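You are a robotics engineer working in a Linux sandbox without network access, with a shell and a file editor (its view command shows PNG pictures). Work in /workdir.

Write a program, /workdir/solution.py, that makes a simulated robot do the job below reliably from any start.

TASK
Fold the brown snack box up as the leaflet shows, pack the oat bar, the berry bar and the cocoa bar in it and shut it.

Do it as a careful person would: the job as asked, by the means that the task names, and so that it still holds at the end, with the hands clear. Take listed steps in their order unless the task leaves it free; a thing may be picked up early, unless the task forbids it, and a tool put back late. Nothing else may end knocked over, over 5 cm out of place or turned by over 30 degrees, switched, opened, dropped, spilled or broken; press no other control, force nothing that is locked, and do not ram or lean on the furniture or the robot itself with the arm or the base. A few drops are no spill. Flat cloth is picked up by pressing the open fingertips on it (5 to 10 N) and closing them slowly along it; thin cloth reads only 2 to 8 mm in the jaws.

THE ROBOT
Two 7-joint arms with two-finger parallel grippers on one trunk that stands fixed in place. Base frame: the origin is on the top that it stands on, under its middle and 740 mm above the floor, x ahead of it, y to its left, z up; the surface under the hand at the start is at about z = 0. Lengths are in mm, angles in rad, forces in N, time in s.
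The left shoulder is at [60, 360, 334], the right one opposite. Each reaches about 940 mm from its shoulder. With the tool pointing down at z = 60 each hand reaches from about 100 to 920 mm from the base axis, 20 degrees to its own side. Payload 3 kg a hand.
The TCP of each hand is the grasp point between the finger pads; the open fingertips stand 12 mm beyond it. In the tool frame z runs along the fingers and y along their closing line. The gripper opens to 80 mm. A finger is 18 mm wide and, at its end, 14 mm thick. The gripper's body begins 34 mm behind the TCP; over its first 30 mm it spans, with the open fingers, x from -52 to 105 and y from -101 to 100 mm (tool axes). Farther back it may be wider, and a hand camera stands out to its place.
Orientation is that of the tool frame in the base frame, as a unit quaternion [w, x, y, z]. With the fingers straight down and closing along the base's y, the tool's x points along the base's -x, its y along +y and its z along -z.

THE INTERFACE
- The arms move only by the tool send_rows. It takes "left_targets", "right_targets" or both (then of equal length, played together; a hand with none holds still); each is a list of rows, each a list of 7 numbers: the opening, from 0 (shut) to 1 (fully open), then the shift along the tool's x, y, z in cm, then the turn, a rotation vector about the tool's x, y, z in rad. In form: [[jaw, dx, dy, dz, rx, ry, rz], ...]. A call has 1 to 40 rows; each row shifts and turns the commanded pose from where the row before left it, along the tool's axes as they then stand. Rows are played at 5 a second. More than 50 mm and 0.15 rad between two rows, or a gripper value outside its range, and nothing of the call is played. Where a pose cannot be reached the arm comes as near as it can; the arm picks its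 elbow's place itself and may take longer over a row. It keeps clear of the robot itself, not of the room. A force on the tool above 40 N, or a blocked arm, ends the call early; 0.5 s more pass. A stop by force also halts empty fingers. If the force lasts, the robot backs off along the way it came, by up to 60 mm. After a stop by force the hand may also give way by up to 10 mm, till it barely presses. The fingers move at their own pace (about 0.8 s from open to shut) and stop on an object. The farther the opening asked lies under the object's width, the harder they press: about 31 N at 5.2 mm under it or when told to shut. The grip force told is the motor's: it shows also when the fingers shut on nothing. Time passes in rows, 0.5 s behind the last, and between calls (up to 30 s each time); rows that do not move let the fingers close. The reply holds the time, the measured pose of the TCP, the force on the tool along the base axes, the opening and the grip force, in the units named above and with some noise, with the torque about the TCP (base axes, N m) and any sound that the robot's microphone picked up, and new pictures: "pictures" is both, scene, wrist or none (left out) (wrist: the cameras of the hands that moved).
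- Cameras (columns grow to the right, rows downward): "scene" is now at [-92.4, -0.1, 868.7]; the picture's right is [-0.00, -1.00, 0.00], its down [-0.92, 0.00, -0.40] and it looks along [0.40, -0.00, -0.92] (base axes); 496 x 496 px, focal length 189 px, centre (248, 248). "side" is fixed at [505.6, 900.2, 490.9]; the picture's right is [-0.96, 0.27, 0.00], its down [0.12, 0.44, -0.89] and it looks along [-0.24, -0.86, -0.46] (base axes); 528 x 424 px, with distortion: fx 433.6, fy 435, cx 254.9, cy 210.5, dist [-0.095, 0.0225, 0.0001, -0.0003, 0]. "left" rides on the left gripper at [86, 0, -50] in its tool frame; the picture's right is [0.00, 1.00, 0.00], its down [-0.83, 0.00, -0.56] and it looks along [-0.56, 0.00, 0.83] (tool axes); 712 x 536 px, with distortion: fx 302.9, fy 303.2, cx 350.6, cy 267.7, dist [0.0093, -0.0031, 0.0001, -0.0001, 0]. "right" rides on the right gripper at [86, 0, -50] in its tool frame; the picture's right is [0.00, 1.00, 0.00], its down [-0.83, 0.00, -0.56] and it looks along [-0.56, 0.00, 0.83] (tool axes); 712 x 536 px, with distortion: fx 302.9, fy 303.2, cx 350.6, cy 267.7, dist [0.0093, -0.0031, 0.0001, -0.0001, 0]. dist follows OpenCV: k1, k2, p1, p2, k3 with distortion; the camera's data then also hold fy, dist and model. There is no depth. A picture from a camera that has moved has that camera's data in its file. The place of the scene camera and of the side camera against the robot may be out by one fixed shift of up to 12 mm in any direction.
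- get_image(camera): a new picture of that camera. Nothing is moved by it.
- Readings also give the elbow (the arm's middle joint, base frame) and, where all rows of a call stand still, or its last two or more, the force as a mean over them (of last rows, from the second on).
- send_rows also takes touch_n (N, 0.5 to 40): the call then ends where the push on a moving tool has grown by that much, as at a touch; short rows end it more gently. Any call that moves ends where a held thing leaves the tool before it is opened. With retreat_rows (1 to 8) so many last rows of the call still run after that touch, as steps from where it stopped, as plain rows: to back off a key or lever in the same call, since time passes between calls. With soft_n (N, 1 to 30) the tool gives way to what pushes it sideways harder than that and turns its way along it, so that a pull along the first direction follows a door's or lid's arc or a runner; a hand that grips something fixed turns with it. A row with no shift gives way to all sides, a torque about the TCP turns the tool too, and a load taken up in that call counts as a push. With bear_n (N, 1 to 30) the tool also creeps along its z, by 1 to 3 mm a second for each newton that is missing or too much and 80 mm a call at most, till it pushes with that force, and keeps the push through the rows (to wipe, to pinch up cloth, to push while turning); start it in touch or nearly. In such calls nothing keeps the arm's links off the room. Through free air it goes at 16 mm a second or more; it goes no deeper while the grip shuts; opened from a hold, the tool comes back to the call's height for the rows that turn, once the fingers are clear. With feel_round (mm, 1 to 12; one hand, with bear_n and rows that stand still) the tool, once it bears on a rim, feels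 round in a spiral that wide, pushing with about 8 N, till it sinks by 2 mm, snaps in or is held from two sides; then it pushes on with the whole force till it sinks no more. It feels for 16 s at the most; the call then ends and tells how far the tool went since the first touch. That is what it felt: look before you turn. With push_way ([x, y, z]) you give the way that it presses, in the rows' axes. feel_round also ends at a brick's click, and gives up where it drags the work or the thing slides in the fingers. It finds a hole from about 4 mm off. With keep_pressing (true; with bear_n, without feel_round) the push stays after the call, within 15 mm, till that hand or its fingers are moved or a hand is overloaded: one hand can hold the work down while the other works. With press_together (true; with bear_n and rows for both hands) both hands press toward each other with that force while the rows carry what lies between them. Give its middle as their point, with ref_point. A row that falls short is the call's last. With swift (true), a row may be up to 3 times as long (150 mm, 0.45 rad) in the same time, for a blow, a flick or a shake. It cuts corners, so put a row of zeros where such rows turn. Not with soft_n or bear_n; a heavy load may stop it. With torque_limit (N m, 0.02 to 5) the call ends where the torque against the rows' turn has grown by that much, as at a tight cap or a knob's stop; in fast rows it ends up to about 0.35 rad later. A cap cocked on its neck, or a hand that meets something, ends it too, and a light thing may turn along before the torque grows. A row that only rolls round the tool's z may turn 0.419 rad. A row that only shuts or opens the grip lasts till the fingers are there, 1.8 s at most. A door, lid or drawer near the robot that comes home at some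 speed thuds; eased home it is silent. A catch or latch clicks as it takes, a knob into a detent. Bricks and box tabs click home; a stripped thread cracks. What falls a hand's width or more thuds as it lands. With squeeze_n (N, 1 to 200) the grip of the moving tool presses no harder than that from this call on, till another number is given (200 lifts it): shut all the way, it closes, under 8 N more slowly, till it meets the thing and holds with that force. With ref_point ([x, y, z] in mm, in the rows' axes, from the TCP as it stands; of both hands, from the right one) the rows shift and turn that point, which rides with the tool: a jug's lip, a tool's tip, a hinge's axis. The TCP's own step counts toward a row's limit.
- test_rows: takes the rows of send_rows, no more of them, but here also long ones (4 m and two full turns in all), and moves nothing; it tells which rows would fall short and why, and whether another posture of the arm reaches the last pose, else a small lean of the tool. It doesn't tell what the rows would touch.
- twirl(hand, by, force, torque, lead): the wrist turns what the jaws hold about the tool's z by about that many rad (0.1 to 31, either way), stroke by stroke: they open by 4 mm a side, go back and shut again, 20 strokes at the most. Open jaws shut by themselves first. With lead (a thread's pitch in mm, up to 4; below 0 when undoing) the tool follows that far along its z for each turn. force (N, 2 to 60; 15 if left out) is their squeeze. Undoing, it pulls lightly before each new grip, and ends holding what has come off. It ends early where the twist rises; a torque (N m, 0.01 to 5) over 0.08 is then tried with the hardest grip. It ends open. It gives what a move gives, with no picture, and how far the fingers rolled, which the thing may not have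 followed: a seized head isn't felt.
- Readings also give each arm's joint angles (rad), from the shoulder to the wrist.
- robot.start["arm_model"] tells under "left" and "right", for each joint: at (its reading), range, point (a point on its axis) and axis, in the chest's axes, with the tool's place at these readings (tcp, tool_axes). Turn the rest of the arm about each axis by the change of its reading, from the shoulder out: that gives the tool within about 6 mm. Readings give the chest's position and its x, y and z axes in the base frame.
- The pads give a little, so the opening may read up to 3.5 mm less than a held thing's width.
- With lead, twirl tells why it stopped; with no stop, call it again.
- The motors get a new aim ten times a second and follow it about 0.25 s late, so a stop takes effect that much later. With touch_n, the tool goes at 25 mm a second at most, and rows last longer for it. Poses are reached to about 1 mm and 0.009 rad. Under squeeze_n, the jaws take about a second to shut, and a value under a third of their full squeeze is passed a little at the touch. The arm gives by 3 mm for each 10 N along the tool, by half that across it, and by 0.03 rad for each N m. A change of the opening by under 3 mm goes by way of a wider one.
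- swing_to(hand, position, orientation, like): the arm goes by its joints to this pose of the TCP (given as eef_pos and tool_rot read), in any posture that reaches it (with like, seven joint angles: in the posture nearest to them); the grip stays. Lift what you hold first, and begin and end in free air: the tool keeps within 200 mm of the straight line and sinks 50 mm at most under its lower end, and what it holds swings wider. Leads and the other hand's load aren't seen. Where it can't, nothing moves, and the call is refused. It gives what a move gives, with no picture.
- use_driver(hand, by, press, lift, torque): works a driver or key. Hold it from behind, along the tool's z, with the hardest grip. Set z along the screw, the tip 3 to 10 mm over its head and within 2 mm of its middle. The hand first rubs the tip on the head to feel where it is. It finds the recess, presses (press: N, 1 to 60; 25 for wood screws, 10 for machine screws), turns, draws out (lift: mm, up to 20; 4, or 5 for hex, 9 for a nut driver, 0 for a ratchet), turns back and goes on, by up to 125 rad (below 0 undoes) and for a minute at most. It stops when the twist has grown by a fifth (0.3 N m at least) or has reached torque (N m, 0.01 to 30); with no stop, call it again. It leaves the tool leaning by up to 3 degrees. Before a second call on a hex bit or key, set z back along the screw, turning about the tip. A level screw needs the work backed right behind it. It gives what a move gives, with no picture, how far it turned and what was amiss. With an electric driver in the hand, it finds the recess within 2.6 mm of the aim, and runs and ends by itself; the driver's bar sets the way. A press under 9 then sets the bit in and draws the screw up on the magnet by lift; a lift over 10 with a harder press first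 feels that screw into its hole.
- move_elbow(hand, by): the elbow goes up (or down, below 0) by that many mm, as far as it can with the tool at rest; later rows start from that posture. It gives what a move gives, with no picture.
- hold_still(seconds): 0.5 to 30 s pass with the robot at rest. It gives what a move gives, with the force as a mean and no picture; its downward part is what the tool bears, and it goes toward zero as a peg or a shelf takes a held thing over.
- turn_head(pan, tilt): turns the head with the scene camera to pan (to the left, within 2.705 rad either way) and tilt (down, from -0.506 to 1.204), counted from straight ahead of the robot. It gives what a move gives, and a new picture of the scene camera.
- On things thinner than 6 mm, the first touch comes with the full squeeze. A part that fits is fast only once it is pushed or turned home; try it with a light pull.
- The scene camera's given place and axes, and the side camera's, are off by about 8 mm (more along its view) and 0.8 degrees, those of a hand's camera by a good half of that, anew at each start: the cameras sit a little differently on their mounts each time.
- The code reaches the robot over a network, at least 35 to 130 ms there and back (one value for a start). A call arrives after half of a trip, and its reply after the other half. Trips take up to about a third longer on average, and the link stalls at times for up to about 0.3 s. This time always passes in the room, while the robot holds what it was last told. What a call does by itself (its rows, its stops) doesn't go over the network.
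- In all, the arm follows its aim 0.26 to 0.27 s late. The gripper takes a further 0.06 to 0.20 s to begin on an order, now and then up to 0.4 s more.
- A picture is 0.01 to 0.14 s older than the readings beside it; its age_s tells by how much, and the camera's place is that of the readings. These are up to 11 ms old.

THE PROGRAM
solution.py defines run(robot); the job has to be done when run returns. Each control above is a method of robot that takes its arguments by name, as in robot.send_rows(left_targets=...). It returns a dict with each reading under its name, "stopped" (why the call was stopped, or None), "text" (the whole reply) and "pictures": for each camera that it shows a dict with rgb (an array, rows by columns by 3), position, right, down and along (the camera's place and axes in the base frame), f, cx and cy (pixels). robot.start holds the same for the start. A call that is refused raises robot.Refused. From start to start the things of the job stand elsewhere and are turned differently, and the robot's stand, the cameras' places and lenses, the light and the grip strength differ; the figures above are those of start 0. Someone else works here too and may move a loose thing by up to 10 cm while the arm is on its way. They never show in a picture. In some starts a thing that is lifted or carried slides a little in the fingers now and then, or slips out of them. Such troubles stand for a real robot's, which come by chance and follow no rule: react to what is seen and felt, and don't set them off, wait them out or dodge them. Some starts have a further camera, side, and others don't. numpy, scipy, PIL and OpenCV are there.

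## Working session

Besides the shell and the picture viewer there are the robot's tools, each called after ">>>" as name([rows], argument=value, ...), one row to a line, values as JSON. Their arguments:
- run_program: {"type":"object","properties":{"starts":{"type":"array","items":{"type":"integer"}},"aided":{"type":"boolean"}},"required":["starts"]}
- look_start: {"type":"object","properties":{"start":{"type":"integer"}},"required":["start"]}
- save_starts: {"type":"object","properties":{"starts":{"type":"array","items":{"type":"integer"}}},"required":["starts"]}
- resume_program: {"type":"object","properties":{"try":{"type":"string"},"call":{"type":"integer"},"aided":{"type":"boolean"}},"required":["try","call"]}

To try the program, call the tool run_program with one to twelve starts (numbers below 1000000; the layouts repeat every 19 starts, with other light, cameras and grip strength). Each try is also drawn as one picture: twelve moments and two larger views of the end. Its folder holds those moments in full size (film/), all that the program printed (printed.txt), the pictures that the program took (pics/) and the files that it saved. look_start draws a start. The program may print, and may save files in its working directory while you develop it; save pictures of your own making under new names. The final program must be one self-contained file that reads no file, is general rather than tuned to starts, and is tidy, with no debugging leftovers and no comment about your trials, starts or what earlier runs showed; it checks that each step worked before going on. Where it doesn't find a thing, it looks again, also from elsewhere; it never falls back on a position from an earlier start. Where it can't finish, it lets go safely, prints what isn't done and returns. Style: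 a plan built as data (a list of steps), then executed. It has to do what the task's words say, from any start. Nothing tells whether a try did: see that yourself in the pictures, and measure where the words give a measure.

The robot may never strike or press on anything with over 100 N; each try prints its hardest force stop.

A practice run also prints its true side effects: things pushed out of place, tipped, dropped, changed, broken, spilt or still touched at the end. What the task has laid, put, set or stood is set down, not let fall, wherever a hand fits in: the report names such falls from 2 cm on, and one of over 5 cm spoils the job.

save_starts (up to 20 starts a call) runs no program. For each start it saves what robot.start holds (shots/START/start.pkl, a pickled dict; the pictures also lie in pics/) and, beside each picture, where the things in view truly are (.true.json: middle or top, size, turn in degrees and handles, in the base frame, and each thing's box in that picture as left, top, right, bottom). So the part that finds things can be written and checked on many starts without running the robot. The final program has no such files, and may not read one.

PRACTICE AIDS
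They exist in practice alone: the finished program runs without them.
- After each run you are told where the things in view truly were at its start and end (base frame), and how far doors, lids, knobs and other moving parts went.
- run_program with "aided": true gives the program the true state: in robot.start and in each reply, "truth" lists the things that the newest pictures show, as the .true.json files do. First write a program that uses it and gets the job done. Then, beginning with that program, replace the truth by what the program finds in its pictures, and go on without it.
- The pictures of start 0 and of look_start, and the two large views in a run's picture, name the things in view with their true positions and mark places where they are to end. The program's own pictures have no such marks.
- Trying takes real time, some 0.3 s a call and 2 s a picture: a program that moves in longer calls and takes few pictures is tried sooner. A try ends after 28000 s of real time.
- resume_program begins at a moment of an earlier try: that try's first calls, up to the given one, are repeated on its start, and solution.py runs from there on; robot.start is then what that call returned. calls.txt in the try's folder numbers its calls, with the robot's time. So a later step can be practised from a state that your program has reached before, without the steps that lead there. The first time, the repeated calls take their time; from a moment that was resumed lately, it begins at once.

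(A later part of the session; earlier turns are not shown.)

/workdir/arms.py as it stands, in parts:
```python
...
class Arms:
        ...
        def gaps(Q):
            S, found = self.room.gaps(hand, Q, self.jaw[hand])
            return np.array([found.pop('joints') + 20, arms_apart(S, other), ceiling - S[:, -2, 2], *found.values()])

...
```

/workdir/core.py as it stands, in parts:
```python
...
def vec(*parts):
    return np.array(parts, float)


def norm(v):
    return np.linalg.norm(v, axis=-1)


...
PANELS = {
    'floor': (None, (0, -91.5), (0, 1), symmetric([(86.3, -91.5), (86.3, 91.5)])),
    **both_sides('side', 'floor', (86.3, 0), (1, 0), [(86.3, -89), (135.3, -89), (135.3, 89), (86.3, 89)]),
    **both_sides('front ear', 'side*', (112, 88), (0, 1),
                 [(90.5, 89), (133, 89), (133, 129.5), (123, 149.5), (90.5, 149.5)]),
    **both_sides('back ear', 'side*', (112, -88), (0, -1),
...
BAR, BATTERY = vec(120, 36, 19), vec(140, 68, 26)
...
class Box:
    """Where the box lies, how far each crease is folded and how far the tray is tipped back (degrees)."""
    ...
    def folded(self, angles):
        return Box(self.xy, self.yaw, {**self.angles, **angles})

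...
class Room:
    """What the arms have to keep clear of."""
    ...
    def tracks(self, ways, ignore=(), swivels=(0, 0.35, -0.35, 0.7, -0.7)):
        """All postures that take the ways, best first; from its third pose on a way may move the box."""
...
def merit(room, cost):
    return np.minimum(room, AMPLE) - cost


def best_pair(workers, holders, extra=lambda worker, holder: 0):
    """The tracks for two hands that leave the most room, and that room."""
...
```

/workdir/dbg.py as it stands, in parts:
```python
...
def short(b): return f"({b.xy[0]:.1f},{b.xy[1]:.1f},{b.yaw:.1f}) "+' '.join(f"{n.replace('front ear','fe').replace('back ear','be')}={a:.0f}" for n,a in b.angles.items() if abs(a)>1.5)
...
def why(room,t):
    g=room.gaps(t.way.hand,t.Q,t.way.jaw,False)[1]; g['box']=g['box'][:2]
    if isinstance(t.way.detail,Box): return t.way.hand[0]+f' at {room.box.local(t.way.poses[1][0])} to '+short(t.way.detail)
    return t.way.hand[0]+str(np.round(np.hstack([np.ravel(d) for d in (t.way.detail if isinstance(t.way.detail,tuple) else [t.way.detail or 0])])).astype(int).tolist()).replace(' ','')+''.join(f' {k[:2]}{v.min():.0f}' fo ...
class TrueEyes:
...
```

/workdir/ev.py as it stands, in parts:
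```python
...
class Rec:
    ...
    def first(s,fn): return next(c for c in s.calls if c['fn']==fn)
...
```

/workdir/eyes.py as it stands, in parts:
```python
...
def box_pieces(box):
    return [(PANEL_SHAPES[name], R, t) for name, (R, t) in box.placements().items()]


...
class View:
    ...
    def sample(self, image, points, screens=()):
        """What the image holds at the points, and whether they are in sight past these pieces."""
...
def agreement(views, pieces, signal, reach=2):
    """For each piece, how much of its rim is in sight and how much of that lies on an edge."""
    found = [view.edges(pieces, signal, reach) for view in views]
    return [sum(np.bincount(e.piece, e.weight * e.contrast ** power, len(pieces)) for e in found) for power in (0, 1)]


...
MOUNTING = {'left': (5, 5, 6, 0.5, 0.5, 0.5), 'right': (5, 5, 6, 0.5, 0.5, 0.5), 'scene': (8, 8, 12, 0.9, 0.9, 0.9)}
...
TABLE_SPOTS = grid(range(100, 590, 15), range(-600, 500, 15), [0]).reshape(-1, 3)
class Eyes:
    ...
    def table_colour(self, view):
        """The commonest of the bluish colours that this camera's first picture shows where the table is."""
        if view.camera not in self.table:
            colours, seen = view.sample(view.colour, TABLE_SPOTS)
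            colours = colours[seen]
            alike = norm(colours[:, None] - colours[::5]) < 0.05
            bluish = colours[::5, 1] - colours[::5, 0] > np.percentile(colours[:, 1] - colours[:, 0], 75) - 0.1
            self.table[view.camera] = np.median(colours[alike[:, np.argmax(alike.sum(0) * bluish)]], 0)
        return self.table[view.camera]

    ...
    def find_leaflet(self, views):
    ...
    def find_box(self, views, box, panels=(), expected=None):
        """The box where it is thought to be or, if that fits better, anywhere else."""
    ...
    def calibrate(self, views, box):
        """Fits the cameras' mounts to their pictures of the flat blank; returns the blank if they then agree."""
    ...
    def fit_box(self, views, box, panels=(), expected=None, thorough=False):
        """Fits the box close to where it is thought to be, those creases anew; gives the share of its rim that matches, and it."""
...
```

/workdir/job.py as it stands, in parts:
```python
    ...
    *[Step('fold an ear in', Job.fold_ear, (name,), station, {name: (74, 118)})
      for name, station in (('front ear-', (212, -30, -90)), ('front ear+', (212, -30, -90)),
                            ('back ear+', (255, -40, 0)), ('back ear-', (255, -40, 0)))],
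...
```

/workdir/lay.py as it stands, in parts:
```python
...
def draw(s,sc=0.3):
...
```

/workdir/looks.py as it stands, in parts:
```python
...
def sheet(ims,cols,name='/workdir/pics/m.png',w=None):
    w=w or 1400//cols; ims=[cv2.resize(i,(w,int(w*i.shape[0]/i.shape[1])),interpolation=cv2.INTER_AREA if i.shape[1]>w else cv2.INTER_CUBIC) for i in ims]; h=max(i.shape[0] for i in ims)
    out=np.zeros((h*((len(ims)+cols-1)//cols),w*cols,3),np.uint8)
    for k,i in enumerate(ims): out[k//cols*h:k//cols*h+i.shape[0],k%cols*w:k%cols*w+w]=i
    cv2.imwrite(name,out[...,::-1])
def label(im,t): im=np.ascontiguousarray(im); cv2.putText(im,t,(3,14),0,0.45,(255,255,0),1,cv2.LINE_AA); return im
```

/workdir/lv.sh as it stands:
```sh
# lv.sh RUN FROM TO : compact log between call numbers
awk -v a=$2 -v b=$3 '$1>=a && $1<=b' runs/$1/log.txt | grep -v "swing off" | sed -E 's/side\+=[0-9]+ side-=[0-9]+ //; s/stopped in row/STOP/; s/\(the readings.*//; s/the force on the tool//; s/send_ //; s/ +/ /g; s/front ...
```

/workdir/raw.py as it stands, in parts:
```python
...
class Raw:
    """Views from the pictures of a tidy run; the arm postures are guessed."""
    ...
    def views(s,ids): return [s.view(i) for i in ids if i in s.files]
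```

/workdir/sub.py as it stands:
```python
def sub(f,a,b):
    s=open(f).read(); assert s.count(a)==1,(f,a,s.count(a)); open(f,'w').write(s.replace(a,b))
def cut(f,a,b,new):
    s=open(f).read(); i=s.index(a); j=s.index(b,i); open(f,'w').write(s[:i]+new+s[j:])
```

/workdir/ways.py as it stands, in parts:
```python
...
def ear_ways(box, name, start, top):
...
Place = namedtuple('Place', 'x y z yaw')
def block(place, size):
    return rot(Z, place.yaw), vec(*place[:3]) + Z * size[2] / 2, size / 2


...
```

View /workdir/pics/m.png

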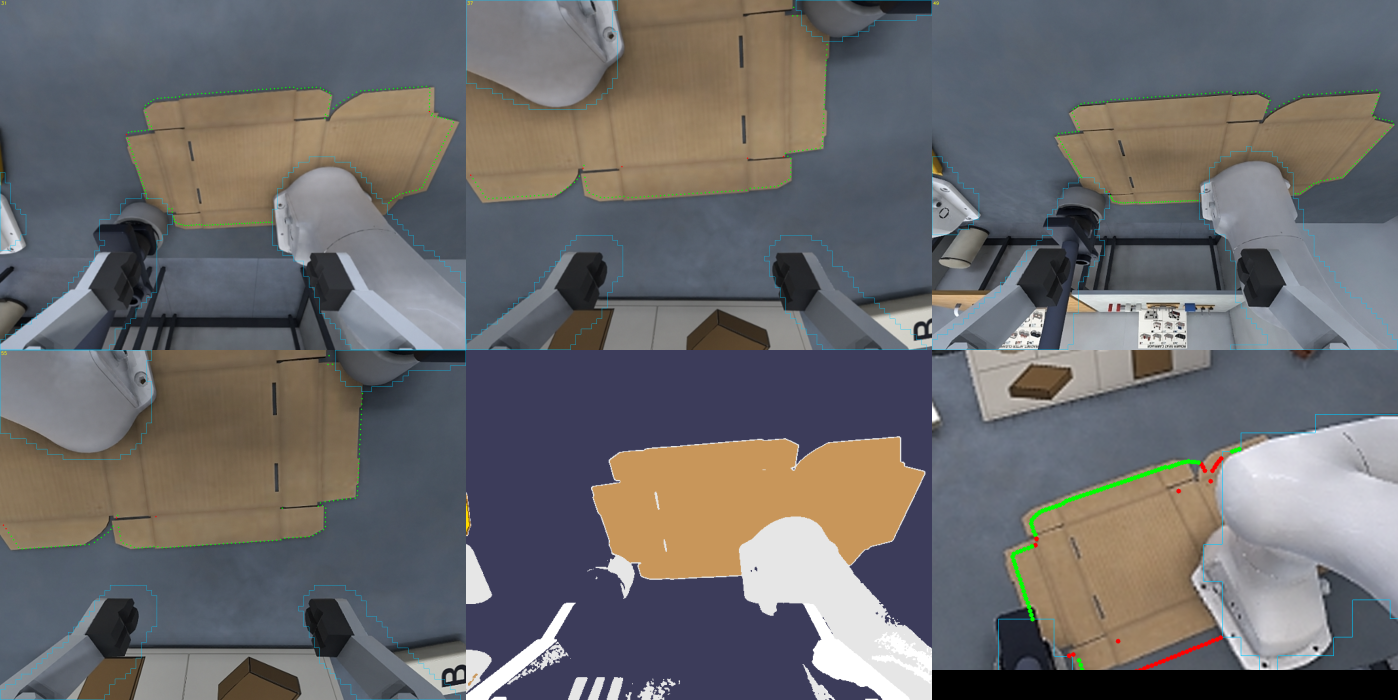

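```bash
cd /workdir && cat > t4.py <<'E'
from raw import *
for run in sorted(os.listdir('runs')):
    if run[:3] not in('109','110'): continue
    if run[:3]=='110': r=Raw(run); V=r.views(sorted(r.files)[:3])
    else: r=Rec(run); V=r.views(r.first('find_leaflet')['ids'])
    out=[]
    for v in V:
        c,seen=v.sample(v.colour,TABLE_SPOTS); c=c[seen]; b=c[:,1]-c[:,0]
        out.append(f"{v.camera[0]} {r.eyes.table[v.camera]} n{len(c)} t{(norm(c)<.05).mean():.2f} b{np.percentile(b,97):.2f}")
    print(run[-2:],*out)
E
OMP_NUM_THREADS=1 python t4.py
```

```text
21 s [-0.12  0.14  0.63] n2108 t0.50 b0.03 l [-0.12  0.15  0.63] n1475 t0.54 b0.06 r [-0.12  0.15  0.65] n1262 t0.43 b0.02
28 s [-0.18  0.19  0.63] n2111 t0.40 b0.03 l [-0.11  0.14  0.63] n1473 t0.50 b0.05 r [-0.14  0.14  0.65] n1267 t0.28 b0.02
29 s [-0.17  0.14  0.65] n2090 t0.43 b0.02 l [-0.11  0.08  0.65] n1498 t0.35 b0.03 r [-0.12  0.08  0.66] n1266 t0.48 b0.02
30 s [-0.11  0.11  0.63] n2102 t0.54 b0.02 l [-0.1   0.13  0.64] n1465 t0.45 b0.03 r [-0.09  0.11  0.63] n1271 t0.69 b0.02
31 s [-0.11  0.16  0.63] n2116 t0.52 b0.02 l [-0.1   0.16  0.62] n1485 t0.58 b0.02 r [-0.13  0.17  0.62] n1268 t0.49 b0.02
32 s [-0.1   0.16  0.65] n2117 t0.49 b0.02 l [-0.1   0.16  0.67] n1491 t0.64 b0.02 r [-0.1   0.14  0.66] n1274 t0.44 b0.02
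33 s [-0.14  0.14  0.61] n2088 t0.54 b0.02 l [-0.13  0.13  0.63] n1459 t0.38 b0.02 r [-0.13  0.15  0.6 ] n1274 t0.66 b0.03
34 s [-0.06  0.12  0.64] n2098 t0.48 b0.02 l [-0.11  0.16  0.66] n1473 t0.35 b0.02 r [-0.13  0.13  0.65] n1269 t0.63 b0.03
37 s [-0.12  0.17  0.66] n2098 t0.47 b0.03 l [-0.07  0.14  0.65] n1475 t0.59 b0.04 r [-0.07  0.14  0.66] n1273 t0.34 b0.02
57 s [-0.11  0.18  0.64] n2104 t0.52 b0.02 l [-0.12  0.17  0.63] n1488 t0.57 b0.03 r [-0.12  0.19  0.64] n1273 t0.39 b0.02
70 s [-0.13  0.17  0.63] n2109 t0.50 b0.02 l [-0.16  0.16  0.65] n1474 t0.63 b0.02 r [-0.18  0.2   0.65] n1274 t0.42 b0.02
71 s [-0.08  0.16  0.63] n2094 t0.55 b0.03 l [-0.08  0.15  0.62] n1476 t0.39 b0.03 r [-0.09  0.14  0.63] n1274 t0.63 b0.03
76 s [-0.09  0.17  0.65] n2108 t0.53 b0.02 l [-0.15  0.19  0.64] n1502 t0.57 b0.02 r [-0.15  0.2   0.64] n1266 t0.41 b0.02
77 s [-0.11  0.15  0.65] n2101 t0.55 b0.02 l [-0.12  0.16  0.65] n1492 t0.39 b0.02 r [-0.13  0.16  0.65] n1268 t0.66 b0.02
78 s [-0.11  0.16  0.62] n2109 t0.50 b0.03 l [-0.13  0.18  0.63] n1474 t0.54 b0.05 r [-0.15  0.15  0.64] n1274 t0.43 b0.02
79 s [-0.02  0.1   0.63] n2109 t0.50 b0.02 l [-0.08  0.13  0.64] n1475 t0.41 b0.02 r [-0.16  0.18  0.6 ] n1281 t0.58 b0.03
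80 s [-0.11  0.14  0.65] n2116 t0.56 b0.02 l [-0.09  0.14  0.64] n1478 t0.54 b0.03 r [-0.09  0.14  0.63] n1274 t0.51 b0.02
81 s [-0.11  0.15  0.62] n2106 t0.59 b0.03 l [-0.13  0.16  0.62] n1488 t0.59 b0.08 r [-0.12  0.14  0.63] n1274 t0.51 b0.02
82 s [-0.08  0.11  0.67] n2109 t0.47 b0.03 l [-0.1   0.12  0.66] n1488 t0.63 b0.04 r [ 0.01 -0.03  0.73] n1274 t0.40 b0.28
83 s [-0.12  0.15  0.65] n2095 t0.50 b0.03 l [-0.16  0.15  0.65] n1490 t0.58 b0.05 r [-0.13  0.12  0.66] n1274 t0.45 b0.02
84 s [-0.12  0.15  0.63] n2107 t0.41 b0.02 l [-0.11  0.14  0.63] n1481 t0.49 b0.03 r [-0.11  0.14  0.64] n1270 t0.40 b0.02
85 s [-0.13  0.13  0.62] n2091 t0.41 b0.03 l [-0.13  0.14  0.63] n1482 t0.49 b0.08 r [-0.14  0.16  0.63] n1274 t0.29 b0.02
86 s [-0.07  0.1   0.64] n2100 t0.39 b0.02 l [-0.15  0.16  0.61] n1490 t0.35 b0.02 r [-0.1   0.11  0.62] n1270 t0.48 b0.02
87 s [-0.14  0.17  0.64] n2091 t0.51 b0.02 l [-0.12  0.15  0.65] n1495 t0.44 b0.02 r [-0.09  0.14  0.64] n1274 t0.67 b0.02
```

```bash
cd /workdir && python - <<'E'
from sub import *
sub('eyes.py',"colours[:, 0], 75) - 0.1","colours[:, 0], 95) - 0.12")
E
export OMP_NUM_THREADS=1; python t4.py | awk '{print $1,$3,$4,$5,$6,"|",$0}' | grep -c . ; python t4.py | grep "^8[125]"; cat > t5.py <<'E'
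from raw import *
r=Raw('110_start82'); vs=r.views(range(31,67)); T=Box((120,-201),4); r.arms.room.easel=(vec(514,-235),0)
b=r.eyes.calibrate(vs,T); print(short(b))
print([np.sum(agreement([v for v in vs if v.camera==cam],box_pieces(b or T),'card'),1) for cam in MOUNTING],r.eyes.offsets)
print(r.eyes.find_leaflet(r.views([6,7,8])),r.eyes.find_leaflet(vs[-3:]))
E
python t5.py; grep -v "send_rows$\|swing_to$\|get_image$\|hold_still$" runs/110_start87/calls.txt runs/110_start80/calls.txt | head; cat runs/110_start87/printed.txt; grep -n hold_still runs/110_start80/calls.txt | tr '\n' ' '
```

```text
24
81 s [-0.11  0.15  0.62] n2106 t0.59 b0.03 l [-0.13  0.16  0.62] n1488 t0.59 b0.08 r [-0.12  0.14  0.63] n1274 t0.51 b0.02
82 s [-0.08  0.11  0.67] n2109 t0.47 b0.03 l [-0.1   0.12  0.66] n1488 t0.63 b0.04 r [-0.11  0.12  0.68] n1274 t0.24 b0.01
85 s [-0.13  0.13  0.62] n2091 t0.41 b0.03 l [-0.13  0.14  0.63] n1482 t0.49 b0.08 r [-0.14  0.16  0.63] n1274 t0.29 b0.02
(118.3,-202.2,4.2) 
[array([532.02, 529.82]), array([630.45, 628.05]), array([143.52, 138.56])] {'left': array([ 3.76, -3.98,  6.11,  0.24, -0.38,  0.18]), 'right': array([ 3.41, -0.95,  5.07,  0.19,  0.17, -0.21]), 'scene': array([  3.58,   0.59, -22.94,  -0.14,   0.83,  -0.07])}
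(array([ 385.95, -236.44]), np.float64(7.553394148799565)) (array([ 514.12, -235.91]), np.float64(0.28137746370706834))
125:125 225.7 s hold_still 167:167 301.8 s hold_still 217:217 385.4 s hold_still 248:248 440.6 s hold_still 270:270 479.9 s hold_still 319:319 556.2 s hold_still 363:363 632.0 s hold_still 420:420 731.0 s hold_still 464:464 801.6 s hold_still 512:512 884.3 s hold_still 557:557 967.7 s hold_still 682:682 1160.1 s hold_still 
```

```bash
cd /workdir && sed -n '168,205p' runs/110_start80/calls.txt | awk '{printf "%s:%s:%s ",$1,$2,substr($4,1,4)}'; cat > t5.py <<'E'
from raw import *
r=Raw('110_start80'); ids=[i for i in r.files if 175<i<222]; print([r.files[i] for i in ids])
sheet([label(cv2.imread(r.d+r.files[i]+'.png')[...,::-1],r.files[i]) for i in ids if 'scene' not in r.files[i]],4)
E
python t5.py
```

```text
168:304.9:send 169:305.9:send 170:306.8:send 171:307.9:send 172:310.5:swin 173:312.1:send 174:314.3:swin 175:314.4:get_ 176:314.7:get_ 177:318.3:send 178:320.6:swin 179:323.2:swin 180:323.4:get_ 181:323.6:get_ 182:325.1:send 183:327.4:send 184:328.2:send 185:329.1:send 186:330.0:send 187:331.4:send 188:335.5:send 189:336.6:send 190:337.5:send 191:338.5:send 192:341.1:swin 193:342.6:send 194:344.6:swin 195:344.8:get_ 196:345.0:get_ 197:349.7:swin 198:351.1:send 199:354.5:swin 200:354.6:get_ 201:355.6:send 202:356.9:send 203:358.0:send 204:359.2:send 205:360.1:send ['177_left', '178_right', '206_left', '207_scene', '211_left', '212_right']
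```

View /workdir/pics/m.png

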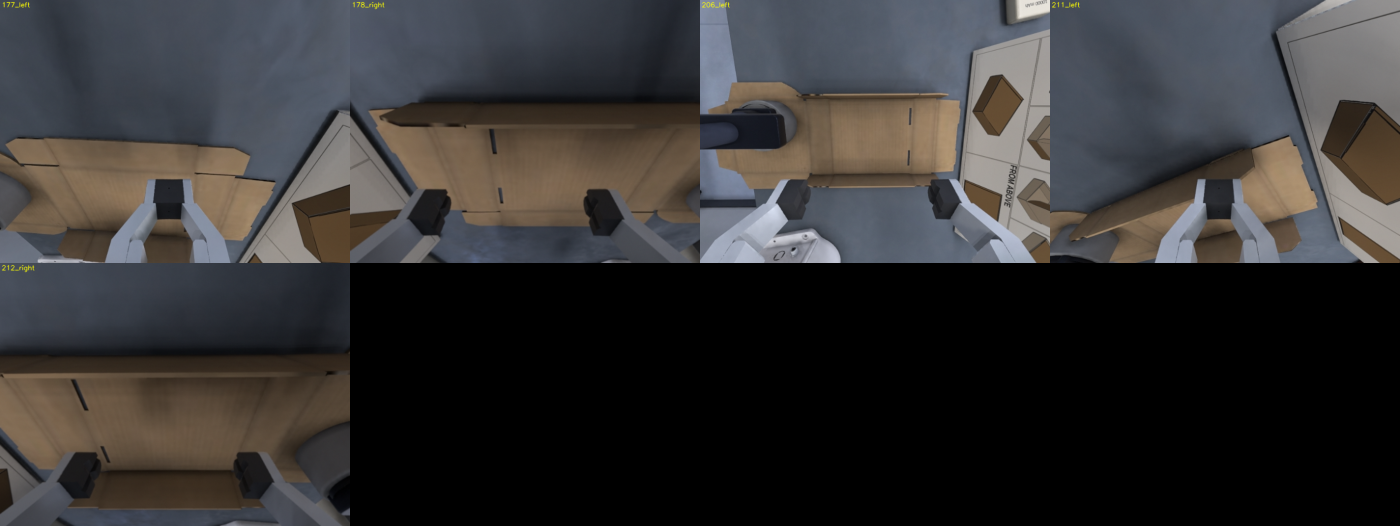

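```bash
cd /workdir && cat > t5.py <<'E'
from raw import *
r=Raw('110_start80'); ids=[i for i in r.files if 213<i<470 and 'scene' not in r.files[i] and i+1 in r.files and 'scene' in r.files[i+1]]; print([r.files[i] for i in ids])
sheet([label(cv2.imread(r.d+r.files[i]+'.png')[...,::-1],r.files[i]) for i in ids[:6]],3)
E
python t5.py
```

```text
['227_left', '258_left', '292_right', '324_right', '366_left', '413_left', '447_left']
```

View /workdir/pics/m.png

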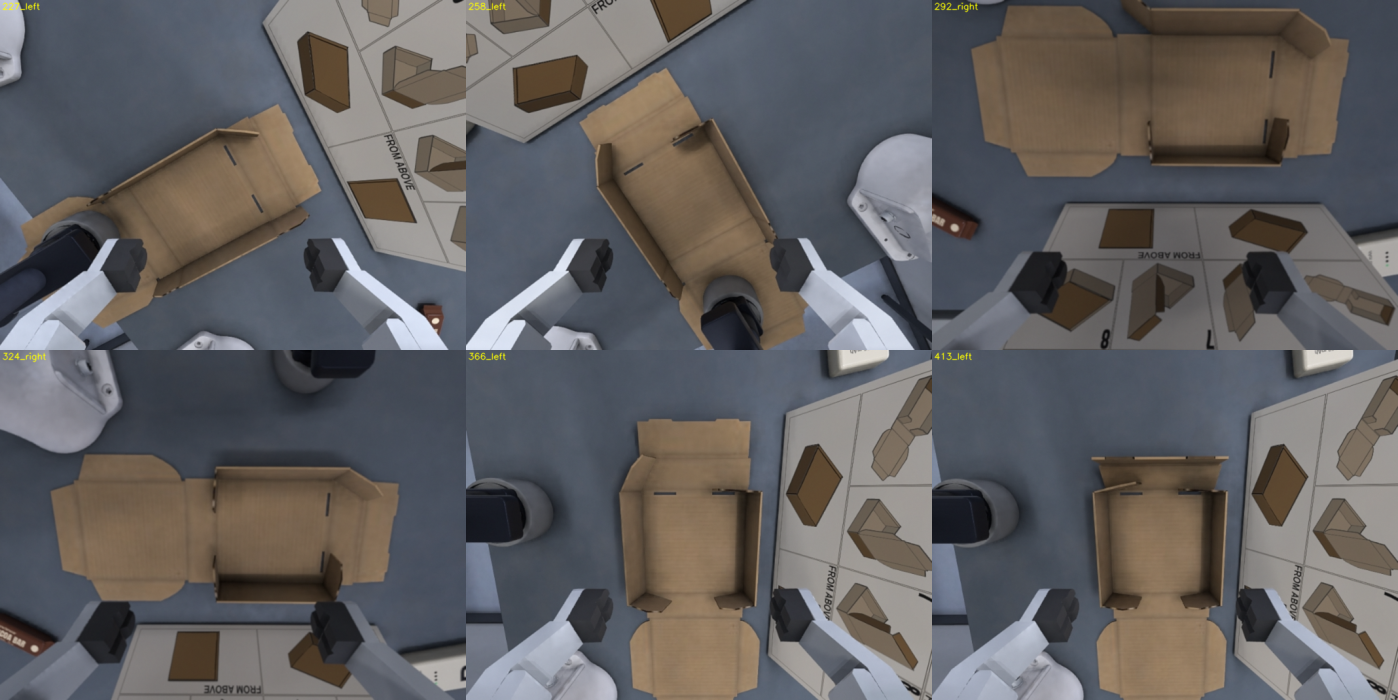

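```bash
cd /workdir && cat >> raw.py <<'E'
def calibrated(run,xy,yaw):
    r=Raw(run); ids=sorted(r.files); cams=[r.files[i].split('_')[1][0] for i in ids]; s=''.join(cams); k=s.index('lllllrrrrrslr')
    r.arms.room.easel=r.eyes.find_leaflet(r.views(ids[k+10:k+13])); r.box=r.arms.room.box=r.eyes.calibrate(r.views(ids[k:k+13]),Box(xy,yaw)); return r
E
cat > t5.py <<'E'
from raw import *
r=calibrated('110_start80',(196,-119),-37); e=r.eyes
b=e.find_box(r.views([206,207]),Box((212,-30),-90,{'side+':82,'side-':82})); print(short(b))
V=r.views([227,228])
s,n=e.fit_box(V,b,('front ear-',),{'front ear-':96},True); print(s,short(n))
o=e.find_box(V,b,('front ear-',),{'front ear-':96}); print(short(o))
for a in range(20,125,6):
    l,m=agreement(V[:1],box_pieces(n.folded({'front ear-':a})),'card',3.5); k=list(PANELS).index('front ear-'); print(a,round((m-.55*l).sum(),1),round(l[k],1),round(m[k],1),end=' | ')
sheet([draw(V[0],box_pieces(n),z=3)[350:1100,700:1700],draw(V[0],box_pieces(n.folded({'front ear-':38})),z=3)[350:1100,700:1700]],2,w=600)
E
OMP_NUM_THREADS=1 python t5.py
```

```text
(212.2,-31.8,-89.8) side+=83 side-=82
0.9825138335425762 (196.0,-43.5,-90.5) side+=82 side-=82 fe-=93
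(196.0,-43.5,-90.5) side+=82 side-=82 fe-=93
20 75.3 4.0 4.0 | 26 75.4 3.8 3.6 | 32 76.0 4.5 4.5 | 38 76.3 4.3 4.2 | 44 76.3 5.9 5.0 | 50 75.2 6.4 4.2 | 56 74.7 6.4 3.4 | 62 74.1 5.4 2.2 | 68 73.8 4.9 1.6 | 74 74.0 4.1 1.3 | 80 74.3 2.1 0.9 | 86 74.5 1.0 0.5 | 92 75.3 4.1 2.9 | 98 75.0 6.6 4.0 | 104 73.0 6.6 2.0 | 110 72.0 7.0 1.2 | 116 72.1 6.7 1.1 | 122 72.2 6.3 1.0 | 
```

View /workdir/pics/m.png

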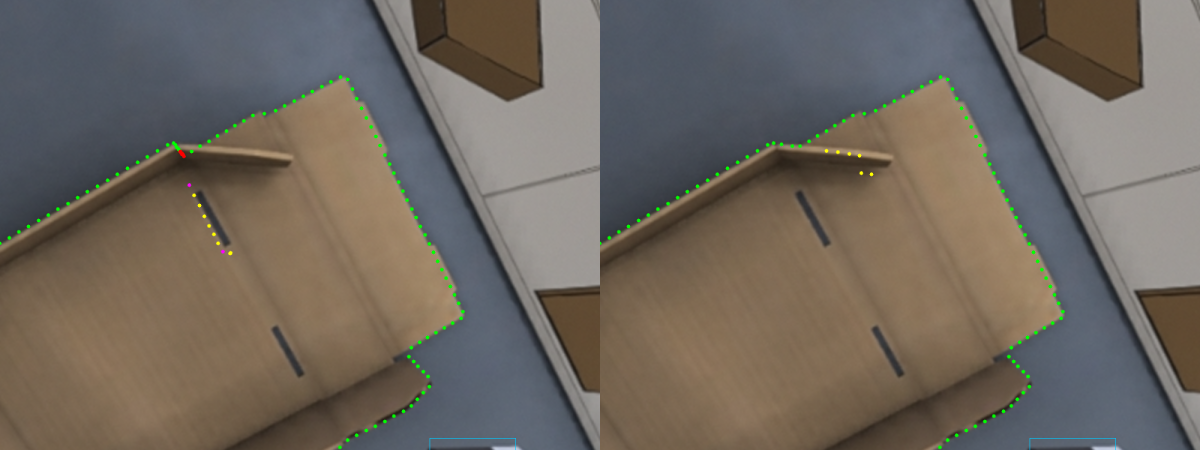

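```bash
cd /workdir && for f in runs/10[0-9]_*/log.txt; do awk -v r=$(dirname $f | cut -d/ -f2) '/== STEP/{s=$5" "$6" "$7" "$8} /   begin/{b2=b1; b1=$0; sub(/.*begin /,"",b1)} /passed its limit/ && !/TROUBLE/ && s!~/roll_over/{l=$0; gsub(/ +/," ",l); sub(/\(the readings.*/,"",l); sub(/stopped in row/,"row",l); sub(/the force on the tool passed its limit/,"",l); print r, s, "|", b2, "|", b1, "|", l}' $f; done | sed -E 's/_start/_/; s/ real [0-9]*//; s/send_ //' | cut -c1-260
```

```text
100_22 14 raise_back | 28 l[-89,0,90,1] | 27 l[0,0] |  408 691.7 l [ 1.8 90.4 36.3] F [ 0.1 -0.2 -0.5] w 9.3 row 15 (left hand):  at 40 N 
100_24 8 fold_ear front ear- | 19 l[210,12] bo19 | 21 r[50,115,0,0] ea21 |  195 380.5 l [-60.1 120. 29. ] F [-0.7 1.7 0.5] w 0.0 row 14 (right hand):  at 40 N 
100_25 8 fold_ear front ear- | 30 l[180,12] | 27 r[50,50,0,0] |  188 350.1 l [-50.9 68.4 33.4] F [0. 1.2 1.3] w 0.0 row 25 (right hand):  at 57 N 
100_25 14 raise_back | 28 l[-89,0,90,1] | 27 l[0,0] |  381 669.8 l [ 1. 90.3 34.9] F [-0.6 0.2 0.3] w 9.4 row 15 (left hand):  at 40 N 
100_25 17 fold_on_lid wing-| 98 l[0] | 24 l[89,-50,90,1] |  478 821.7 l [ 90.3 -48.7 38.4] F [0.2 0.2 1.1] w 39.8 row 2 (left hand):  at 40 N 
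100_25 17 fold_on_lid wing-| 70 l[0] | 24 l[89,-50,90,1] |  489 834.2 l [ 89.3 -49.4 37.9] F [ 0. -0.6 1.2] w 30.8 row 1 (left hand):  at 40 N 
100_26 14 raise_back | 28 l[-89,0,90,1] | 28 l[30,0] |  376 670.0 l [27.6 88.9 36.7] F [ 0.2 -0.1 0.8] w 9.5 row 15 (left hand):  at 40 N 
100_26 16 fold_on_lid wing+| 34 l[-55,-225,0,-15] bo17 | 27 r[-270,1] |  459 797.6 r [ 88.8 -271.5 45.7] F [ 2. 0.6 -0.1] w 0.1 row 7 (left hand):  at 40 N 
100_26 21 shut | 14 r[0,180,10] jo14 | 15 l[20] jo15 |  685 1167.1 r [ 7. -91.5 115.2] F [-1. -1. 4.2] w 79.9 row 22 (right hand):  at 54 N 
100_26 21 shut | 15 r[0,180,10] jo15 | 16 l[20] jo16 |  702 1190.8 r [ 5.5 -89.2 119.4] F [ 0.4 -0.2 3.7] w 79.9 row 21 (right hand):  at 46 N 
100_26 21 shut | 17 r[0,180,10] jo17 | 17 l[20] jo17 |  733 1228.1 r [ 3.6 -95. 105.1] F [2. 0.1 5.2] w 80.1 row 21 (right hand):  at 56 N 
100_38 21 shut | 21 r[0,180,10] jo21 | 17 l[20] jo17 |  633 1076.2 r [ 4.3 -71.9 65.9] F [-0.2 0. 0.9] w 79.7 row 6 (right hand):  at 46 N 
100_38 21 shut | 17 r[0,180,10] jo17 | 16 l[20] jo16 |  665 1117.0 r [ 7.3 -90.6 103.2] F [ 0.8 -1.7 5.5] w 80.1 row 22 (right hand):  at 45 N 
100_38 21 shut | 13 r[0,180,10] jo13 | 14 l[20] jo14 |  680 1138.4 r [ 2.1 -91.6 102.2] F [ 0.2 -0.3 -0.4] w 79.7 row 22 (right hand):  at 49 N 
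100_38 21 shut | 15 r[0,180,10] jo15 | 14 l[20] jo14 |  695 1159.7 r [ 1.4 -91.1 102.6] F [ 1.1 -0.7 0.3] w 79.7 row 22 (right hand):  at 51 N 
100_38 21 shut | 15 r[0,180,10] jo15 | 14 l[20] jo14 |  710 1181.1 r [ 1.8 -91.7 100.3] F [-0.1 0.2 -0.8] w 79.7 row 22 (right hand):  at 52 N 
101_62 7 fold_side side-| 25 l[-65,0] | 25 r[60,60,0,0] |  192 381.5 l [-142.3 64.3 13.4] F [0. 0.1 0.3] w 0.2 bear_n=17 row 3 (right hand):  at 40 N 
101_62 8 fold_ear front ear- | 17 l[150,0] ea17 | 12 r[50,0,0,0] jo12 |  240 473.8 l [-57.6 118.9 27.3] F [-0.1 0.5 0.3] w 0.0 row 18 (right hand):  at 40 N 
102_57 6 fold_side side+| 33 r[0,1] | 28 l[-60,60,0,-15] |  153 276.0 r [133.5 -0.7 37.3] F [-0.4 0.5 -0.7] w 0.0 row 1 (left hand):  at 40 N 
102_57 6 fold_side side+| 35 r[0,1] | 26 l[-60,60,0,-15] |  180 326.5 r [90.8 -0.4 53. ] F [ 1.3 -1. 1.3] w 0.0 row 9 (left hand):  at 40 N 
102_59 16 fold_on_lid wing+| 31 l[-55,-225,0,-15] bo17 | 28 r[-270,1] |  459 868.6 r [ 88.9 -271.6 45.4] F [ 1.2 -1.1 0.3] w 0.1 row 7 (left hand):  at 40 N 
102_59 18 pack oat| 42 r[490,-533,0,178,0] | 42 r[490,-541,0,175,0] |  567 1079.6 r [ 172. -570.6 31.6] F [-0.3 -0.9 0. ] w 25.0 squeeze_n=200 row 1 (right hand):  at 40 N 
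102_64 6 fold_side side+| 19 r[-65,1] jo19 | 32 l[-60,-30,0,-15] |  141 290.0 r [ 90.5 -66.4 54.4] F [0.9 0.9 0.3] w 0.0 row 8 (left hand):  at 40 N 
102_65 16 fold_on_lid wing+| 31 l[-55,-225,0,-15] bo16 | 30 r[-270,1] |  417 785.0 r [ 87.9 -271.3 45.6] F [ 1.7 -0.7 -0.5] w 0.3 row 8 (left hand):  at 40 N 
105_63 16 fold_on_lid wing+| 32 l[-55,-225,0,-15] bo16 | 24 r[-270,1] |  461 881.1 r [ 87.7 -270.9 46.5] F [ 1.5 -0.6 -0.3] w 0.1 | hold [-1.3 -0.1 3. ] dq 0.009 row 7 (left hand):  at 40 N 
105_66 16 fold_on_lid wing+| 33 l[-55,-225,0,-15] bo17 | 28 r[-270,1] |  489 941.4 l [ -57.6 -226. 17.1] F [0.2 0.7 1.3] w 79.6 row 1 (left hand):  at 40 N 
105_67 6 fold_side side+| 28 r[-35,1] | 27 l[-60,0,0,-15] |  187 333.9 r [ 92.1 -35.7 53.6] F [ 1.4 0.9 -0.3] w 0.0 | hold [-1.4 0.2 0.8] dq 0.005 row 8 (left hand):  at 40 N 
105_68 12 raise_front | 23 l[-12,0] | 21 r[0,-58,-90,0] jo21 bo11 |  300 581.4 l [ 12.3 196.6 49.2] F [0.7 0.1 0.2] w 0.0 | hold [0.9 0.2 0.5] dq 0.004 row 1 (right hand):  at 40 N 
105_68 16 fold_on_lid wing+| 29 l[-55,-225,0,-15] bo15 | 35 r[-270,1] |  515 963.0 r [ 87. -271.3 45.5] F [ 0.6 -1.3 -0.2] w 0.0 | hold [-0.8 0.6 2.7] dq 0.007 row 7 (left hand):  at 40 N 
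105_74 16 fold_on_lid wing+| 32 l[-55,-225,0,-15] bo15 | 32 r[-270,1] |  486 960.6 r [ 87.1 -271.4 46.3] F [ 2.1 -0.6 -0.6] w 0.0 | hold [-1.3 0.3 3.2] dq 0.009 row 7 (left hand):  at 40 N 
108_21 6 fold_side side+| 40 r[0,1] | 19 l[-30,30,0,-30] ma19 |  167 339.8 r [139.5 -0.8 13.8] F [ 0.3 -0.3 -0.4] w 0.0 bear_n=17 | hold [-0.5 0.8 2.9] dq 0.007 row 8 (left hand):  at 40 N 
108_21 8 fold_ear front ear- | 12 l[150,0] ea12 | 13 r[50,0,0,0] jo13 |  254 511.3 l [-51.6 112.6 29.9] F [-0.5 0.7 0.2] w 0.1 | hold [ 0.2 -1.2 7.1] dq 0.004 row 19 (right hand):  at 40 N 
108_57 7 fold_side side-| 25 l[-65,0] | 26 r[60,60,0,0] |  165 352.8 l [-131.2 65.1 38.8] F [ 0.7 0. -0.3] w 0.2 | hold [-0.6 0.4 -0.4] dq 0.004 row 2 (right hand):  at 40 N 
109_21 6 fold_side side+| 39 r[0,1] | 19 l[-30,30,0,-30] ma19 |  145 234.7 r [140.3 -2.3 13.6] F [-0.3 0.3 0.3] w 0.3 bear_n=17 | hold [-2.1 0.1 6. ] dq 0.004 row 2 (left hand):  at 40 N 
109_32 8 fold_ear front ear- | 16 l[150,0] ea16 | 13 r[50,0,0,0] jo13 |  190 341.0 l [-55.9 117. 28.7] F [ 0.2 -0. 1. ] w 0.0 | hold [ 0.1 -0.6 0.6] dq 0.004 row 18 (right hand):  at 40 N 
109_33 6 fold_side side+| 41 l at [ 116.6 -220.8   18.4] to (152.4,35.3,-0.2)  | 37 l at [-4.5 13.1 18.4] to (212.0,-40.0,-1.2)  |  108 177.8 l [ 1.4 5.3 17.7] F [-1.5 2.1 4.1] w 0.0 bear_n=10 row 5 (left hand):  at 40 N 
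109_37 8 fold_ear front ear- | 13 l[150,0] ea13 | 12 r[50,0,0,0] jo12 |  188 319.8 l [-57.3 119.2 26.9] F [-1. -0.8 0.6] w 0.0 | hold [ 0. -0.6 5.8] dq 0.002 row 18 (right hand):  at 40 N 
109_71 6 fold_side side+| 41 l at [ 116.6 -220.8   18.4] to (152.0,35.1,-0.1)  | 36 l at [-4.4 13.2 18.4] to (212.0,-40.0,-0.9)  |  121 201.6 l [-3.4 13.4 17.3] F [-0.4 1.5 3.9] w 0.0 bear_n=10 row 3 (left hand):  at 40 N 
109_71 12 raise_front | 23 l[-12,0] | 20 r[0,-58,-90,0] jo20 bo11 |  333 569.9 l [ 12.2 194.6 49. ] F [ 0.4 -0.5 0.7] w 0.0 | hold [-0.9 -0.1 1.4] dq 0.003 row 1 (right hand):  at 40 N 
```

```bash
cd /workdir && for f in runs/10[1-9]_*/log.txt; do awk '/== STEP/{s=$5" "$7$8} s~/^(8|9|10|11) / && /   begin/{n++; if(n%2==1||1){b2=b1; b1=$5}} s~/^(8|9|10|11) / && /bear_n=7/{if(cur)print cur, "ok"; cur=s" "b2" "b1} /passed its limit/&&!/TROUBLE/&&cur{print cur,"STOP"; cur=""} /== STEP/&&cur{print cur,"ok"; cur=""}' $f; done | sort | uniq -c | sort -k2,2n -k1,1nr | awk '$1>1 || $6=="STOP"' | head -50; sh lv.sh 109_start37 176 212 150 | grep -v swing
```

```text
     28 8 frontear- l[150,0] r[50,0,0,0] ok
      5 8 frontear- l[120,0] r[-20,-50,315,0] ok
      4 8 frontear- l[150,0] r[50,0,0,0] STOP
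      4 8 frontear- l[180,12] r[50,50,0,0] ok
      2 8 frontear- l[270,0] r[20,-50,315,0] ok
     40 9 frontear+ r[270,0] l[-20,-50,225,0] ok
      2 9 frontear+ r[60,12] l[20,-50,45,-20] ok
     31 10 backear+ r[180,0] l[20,145,270,-20] ok
      5 10 backear+ r[180,-12] l[20,145,270,-20] ok
      3 10 backear+ r[180,0] l[20,115,0,-20] ok
      3 10 backear+ r[180,0] l[20,115,270,-20] ok
     20 11 backear- l[120,0] r[50,-210,135,-20] ok
     11 11 backear- l[120,0] r[50,-210,180,-20] ok
      8 11 backear- l[90,0] r[50,-210,180,-20] ok
      4 11 backear- l[150,12] r[50,-210,180,-20] ok
 178 301.3 fit_box [43, 44] (213.5,-33.2,-90.2) err [ 0.5 -0.1] -0.0 [184. 184.] 0.3s
 178 301.3 == STEP 8 fold_ear fe- real 455 cpu 34
 178 301.3 begin 13 l[150,0] ea13
 179 304.9 l [-16.2 0.2 249.3] F [0.6 0.1 0.1] w 0.0
 180 307.1 begin 12 r[50,0,0,0] jo12
 183 309.7 fit_box [45, 46] (214.1,-32.7,-90.3) err [-0.1 0.5] -0.2 [232. 230.] 0.2s
 184 311.4 r [49.9 -0. 21.9] F [0.2 0. 0.2] w 80.1
 185 313.6 r [50. 0.1 15.2] F [ 1.5 -1.8 6.2] w 79.9 bear_n=7
 186 314.4 r [50. 0.1 15.1] F [ 2.8 -2.7 13. ] w 79.9
 187 315.8 l [-124.7 132.2 30.2] F [-0.2 0.1 0.7] w 0.0 | hold [ 2.8 -1.6 13.8] dq 0.001
 188 319.8 l [-57.3 119.2 26.9] F [-1. -0.8 0.6] w 0.0 | hold [ 0. -0.6 5.8] dq 0.002 STOP 18 (right hand): passed its limit at 40 N 
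 188 319.8 !! TROUBLE the left hand was stopped: STOP 18 (right hand): passed its limit at 40 N 
 189 320.8 l [-56.8 119.8 84.7] F [ 0.4 0.5 -0.4] w 0.0 | hold [ 1.2 -0.3 2. ] dq 0.003
 190 321.5 r [50.7 0.4 28.9] F [ 0.2 0.1 -0.6] w 79.8
 191 322.7 r [49.5 0.5 85.6] F [0.7 0.1 0.1] w 79.8
 193 326.9 l [-56.5 119.9 84.5] F [ 0.9 -1. -0.5] w 79.8
 196 328.8 fit_box [47, 48] (197.0,-47.2,-90.7) fe-=93 err [ 0.7 -0.1] 0.0 fe-+64 [176. 172.] 0.5s
 196 328.8 == STEP 9 fold_ear fe+ real 487 cpu 37
 196 328.8 begin 37 r[-89,0,90,45,1]
 198 334.9 r [329.6 136.8 369.8] F [-0.4 -0.9 -0.5] w 39.8
 200 338.1 fit_box [49] (197.4,-47.7,-90.6) fe-=92 err [1.2 0.3] 0.1 fe-+63 [67. 63.] 0.1s
 201 339.3 r [-87.9 -0.4 44.3] F [ 0. -1.1 -0.4] w 39.8
 202 340.5 r [-87.6 -0.3 44.7] F [0.2 0.5 0.5] w 2.0
 203 341.5 r [-106.1 13.2 44.5] F [ 0.2 -0.6 3.1] w 2.0
 204 342.7 r [-88.4 -0.3 43.3] F [-0.6 0.1 -0.3] w 40.2
 205 343.6 r [-87.8 0.1 85.6] F [ 0.3 -0.4 -0.3] w 40.2
 206 343.6 fit_box [50] (212.3,-29.7,-90.0) fe-=91 err [1.2 0.7] 0.2 fe-+62 [72. 69.] 0.1s
 206 343.6 begin 23 r[270,0]
 207 346.6 r [-87.5 0.1 85.7] F [-0.5 0.5 0.2] w 0.0
 208 350.9 begin 12 l[-20,-50,225,0] bo12
 211 354.8 fit_box [51, 52] (212.0,-28.7,-90.2) fe-=28 err [0.2 0.4] -0.0 [152. 150.] 0.3s
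 212 356.6 l [-19.4 -50.1 21.8] F [ 0.3 -0.9 -0.4] w 79.8
```

```bash
cd /workdir && cat > t1.py <<'E'
exec(''.join(open('/workdir/'+f).read() for f in('core.py','arms.py','ways.py')))
def why(room,t):
    g=room.gaps(t.way.hand,t.Q,t.way.jaw,False)[1]; g['box']=g['box'][:2]
    return t.way.hand[0]+str(t.way.detail).replace(' ','')+''.join(f' {k[:2]}{v.min():.0f}' for k,v in g.items() if v.min()<22)
for ey,wall in ((-150,-790),(100,-545)):
  for dx,dy,yaw in ((0,0,0),(-5,-4,-1),(0,-30,0),(0,25,0)):
    room=Room(); room.easel=(vec(514,ey),0); room.wall=wall; room.things={'battery':block(Place(450,ey+320,0,-78),BATTERY)}
    room.box=b=Box((212+dx,-30+dy),-90+yaw,{'side+':83,'side-':83})
    w,h,e=ear_ways(b,'front ear-',-20,160); W=room.tracks(w); H=room.tracks(h); out=[]
    for az in (90,120,150,180,270):
        a,c,r=best_pair([t for t in W if t.way.detail[0]==az],H,e)
        if a: out.append(f"{why(room,a)} {why(room,c)} r{r:.0f} m{merit(r,a.cost+c.cost):.0f}")
    print(ey,dx,dy,' | '.join(out))
E
OMP_NUM_THREADS=1 python t1.py
```

```text
-150 0 0 l(90,-12) bo21 r(20,-50,315,0) jo18 ma10 bo12 r5 m1 | l(120,0) r(-20,-50,315,0) ma21 bo13 r13 m10 | l(150,0) ea15 r(50,0,0,0) jo14 r14 m14 | l(180,0) ea4 r(50,50,0,0) r4 m4 | l(270,0) r(20,-50,315,0) jo18 ma10 bo12 r10 m9
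-150 -5 -4 l(90,0) ea4 r(20,-50,315,0) jo16 ma6 bo12 r4 m2 | l(120,0) r(-20,-50,315,0) ma17 bo13 r13 m10 | l(150,0) ea19 r(-20,-50,315,0) ma17 bo13 r13 m10 | l(180,0) ea7 r(50,50,0,0) r7 m7 | l(270,0) r(20,-50,315,0) jo16 ma6 bo12 r6 m5
-150 0 -30 l(90,-12) bo21 r(50,-115,0,-20) jo21 ma20 r20 m14 | l(120,0) ea13 r(-20,-50,315,0) ma11 bo13 r11 m8 | l(150,0) ea15 r(50,50,0,0) jo15 r8 m8 | l(180,0) ea4 r(50,115,0,0) ea20 r4 m4 | l(270,0) r(50,-115,0,-20) jo21 ma20 r20 m15
-150 0 25 l(90,0) ea8 r(20,-50,315,0) ma14 bo11 r8 m7 | l(120,0) r(-20,-50,315,0) ma22 bo13 r13 m10 | l(150,0) ea15 r(50,0,0,0) r15 m15 | l(180,12) ea16 r(50,50,0,0) r16 m9 | l(270,0) r(20,-50,315,0) ma14 bo11 r11 m10
100 0 0 l(90,-12) bo21 r(20,-50,315,0) jo18 ma10 bo12 r5 m1 | l(120,0) ea12 r(20,-50,315,0) jo18 ma10 bo12 r10 m9 | l(150,0) ea15 r(50,0,0,0) jo14 r14 m14 | l(180,0) ea4 r(50,50,0,0) r4 m4 | l(270,0) r(20,-50,315,0) jo18 ma10 bo12 r10 m9
100 -5 -4 l(90,0) ea4 r(20,-50,315,0) jo16 ma6 bo12 r4 m2 | l(120,0) ea14 r(-20,-50,315,0) ma17 bo13 r13 m10 | l(150,0) ea19 r(-20,-50,315,0) ma17 bo13 r13 m10 | l(180,0) ea7 r(50,50,0,0) r7 m7 | l(270,0) r(20,-50,315,0) jo16 ma6 bo12 r6 m5
100 0 -30 l(90,-12) bo21 r(50,-115,0,-20) jo21 ma20 r20 m14 | l(120,0) ea12 r(-20,-50,315,0) ma11 bo13 r11 m8 | l(150,0) ea15 r(50,50,0,0) jo15 r8 m8 | l(180,0) ea4 r(50,115,0,0) ea20 r4 m4 | l(270,0) r(50,-115,0,-20) jo21 ma20 r20 m15
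100 0 25 l(90,-12) bo21 r(20,-50,315,0) ma14 bo11 r5 m1 | l(120,0) ea12 r(20,-50,315,0) ma14 bo11 r11 m10 | l(150,0) ea15 r(50,0,0,0) r15 m15 | l(180,0) ea4 r(50,50,0,0) r4 m4 | l(270,0) r(20,-50,315,0) ma14 bo11 r11 m10
```

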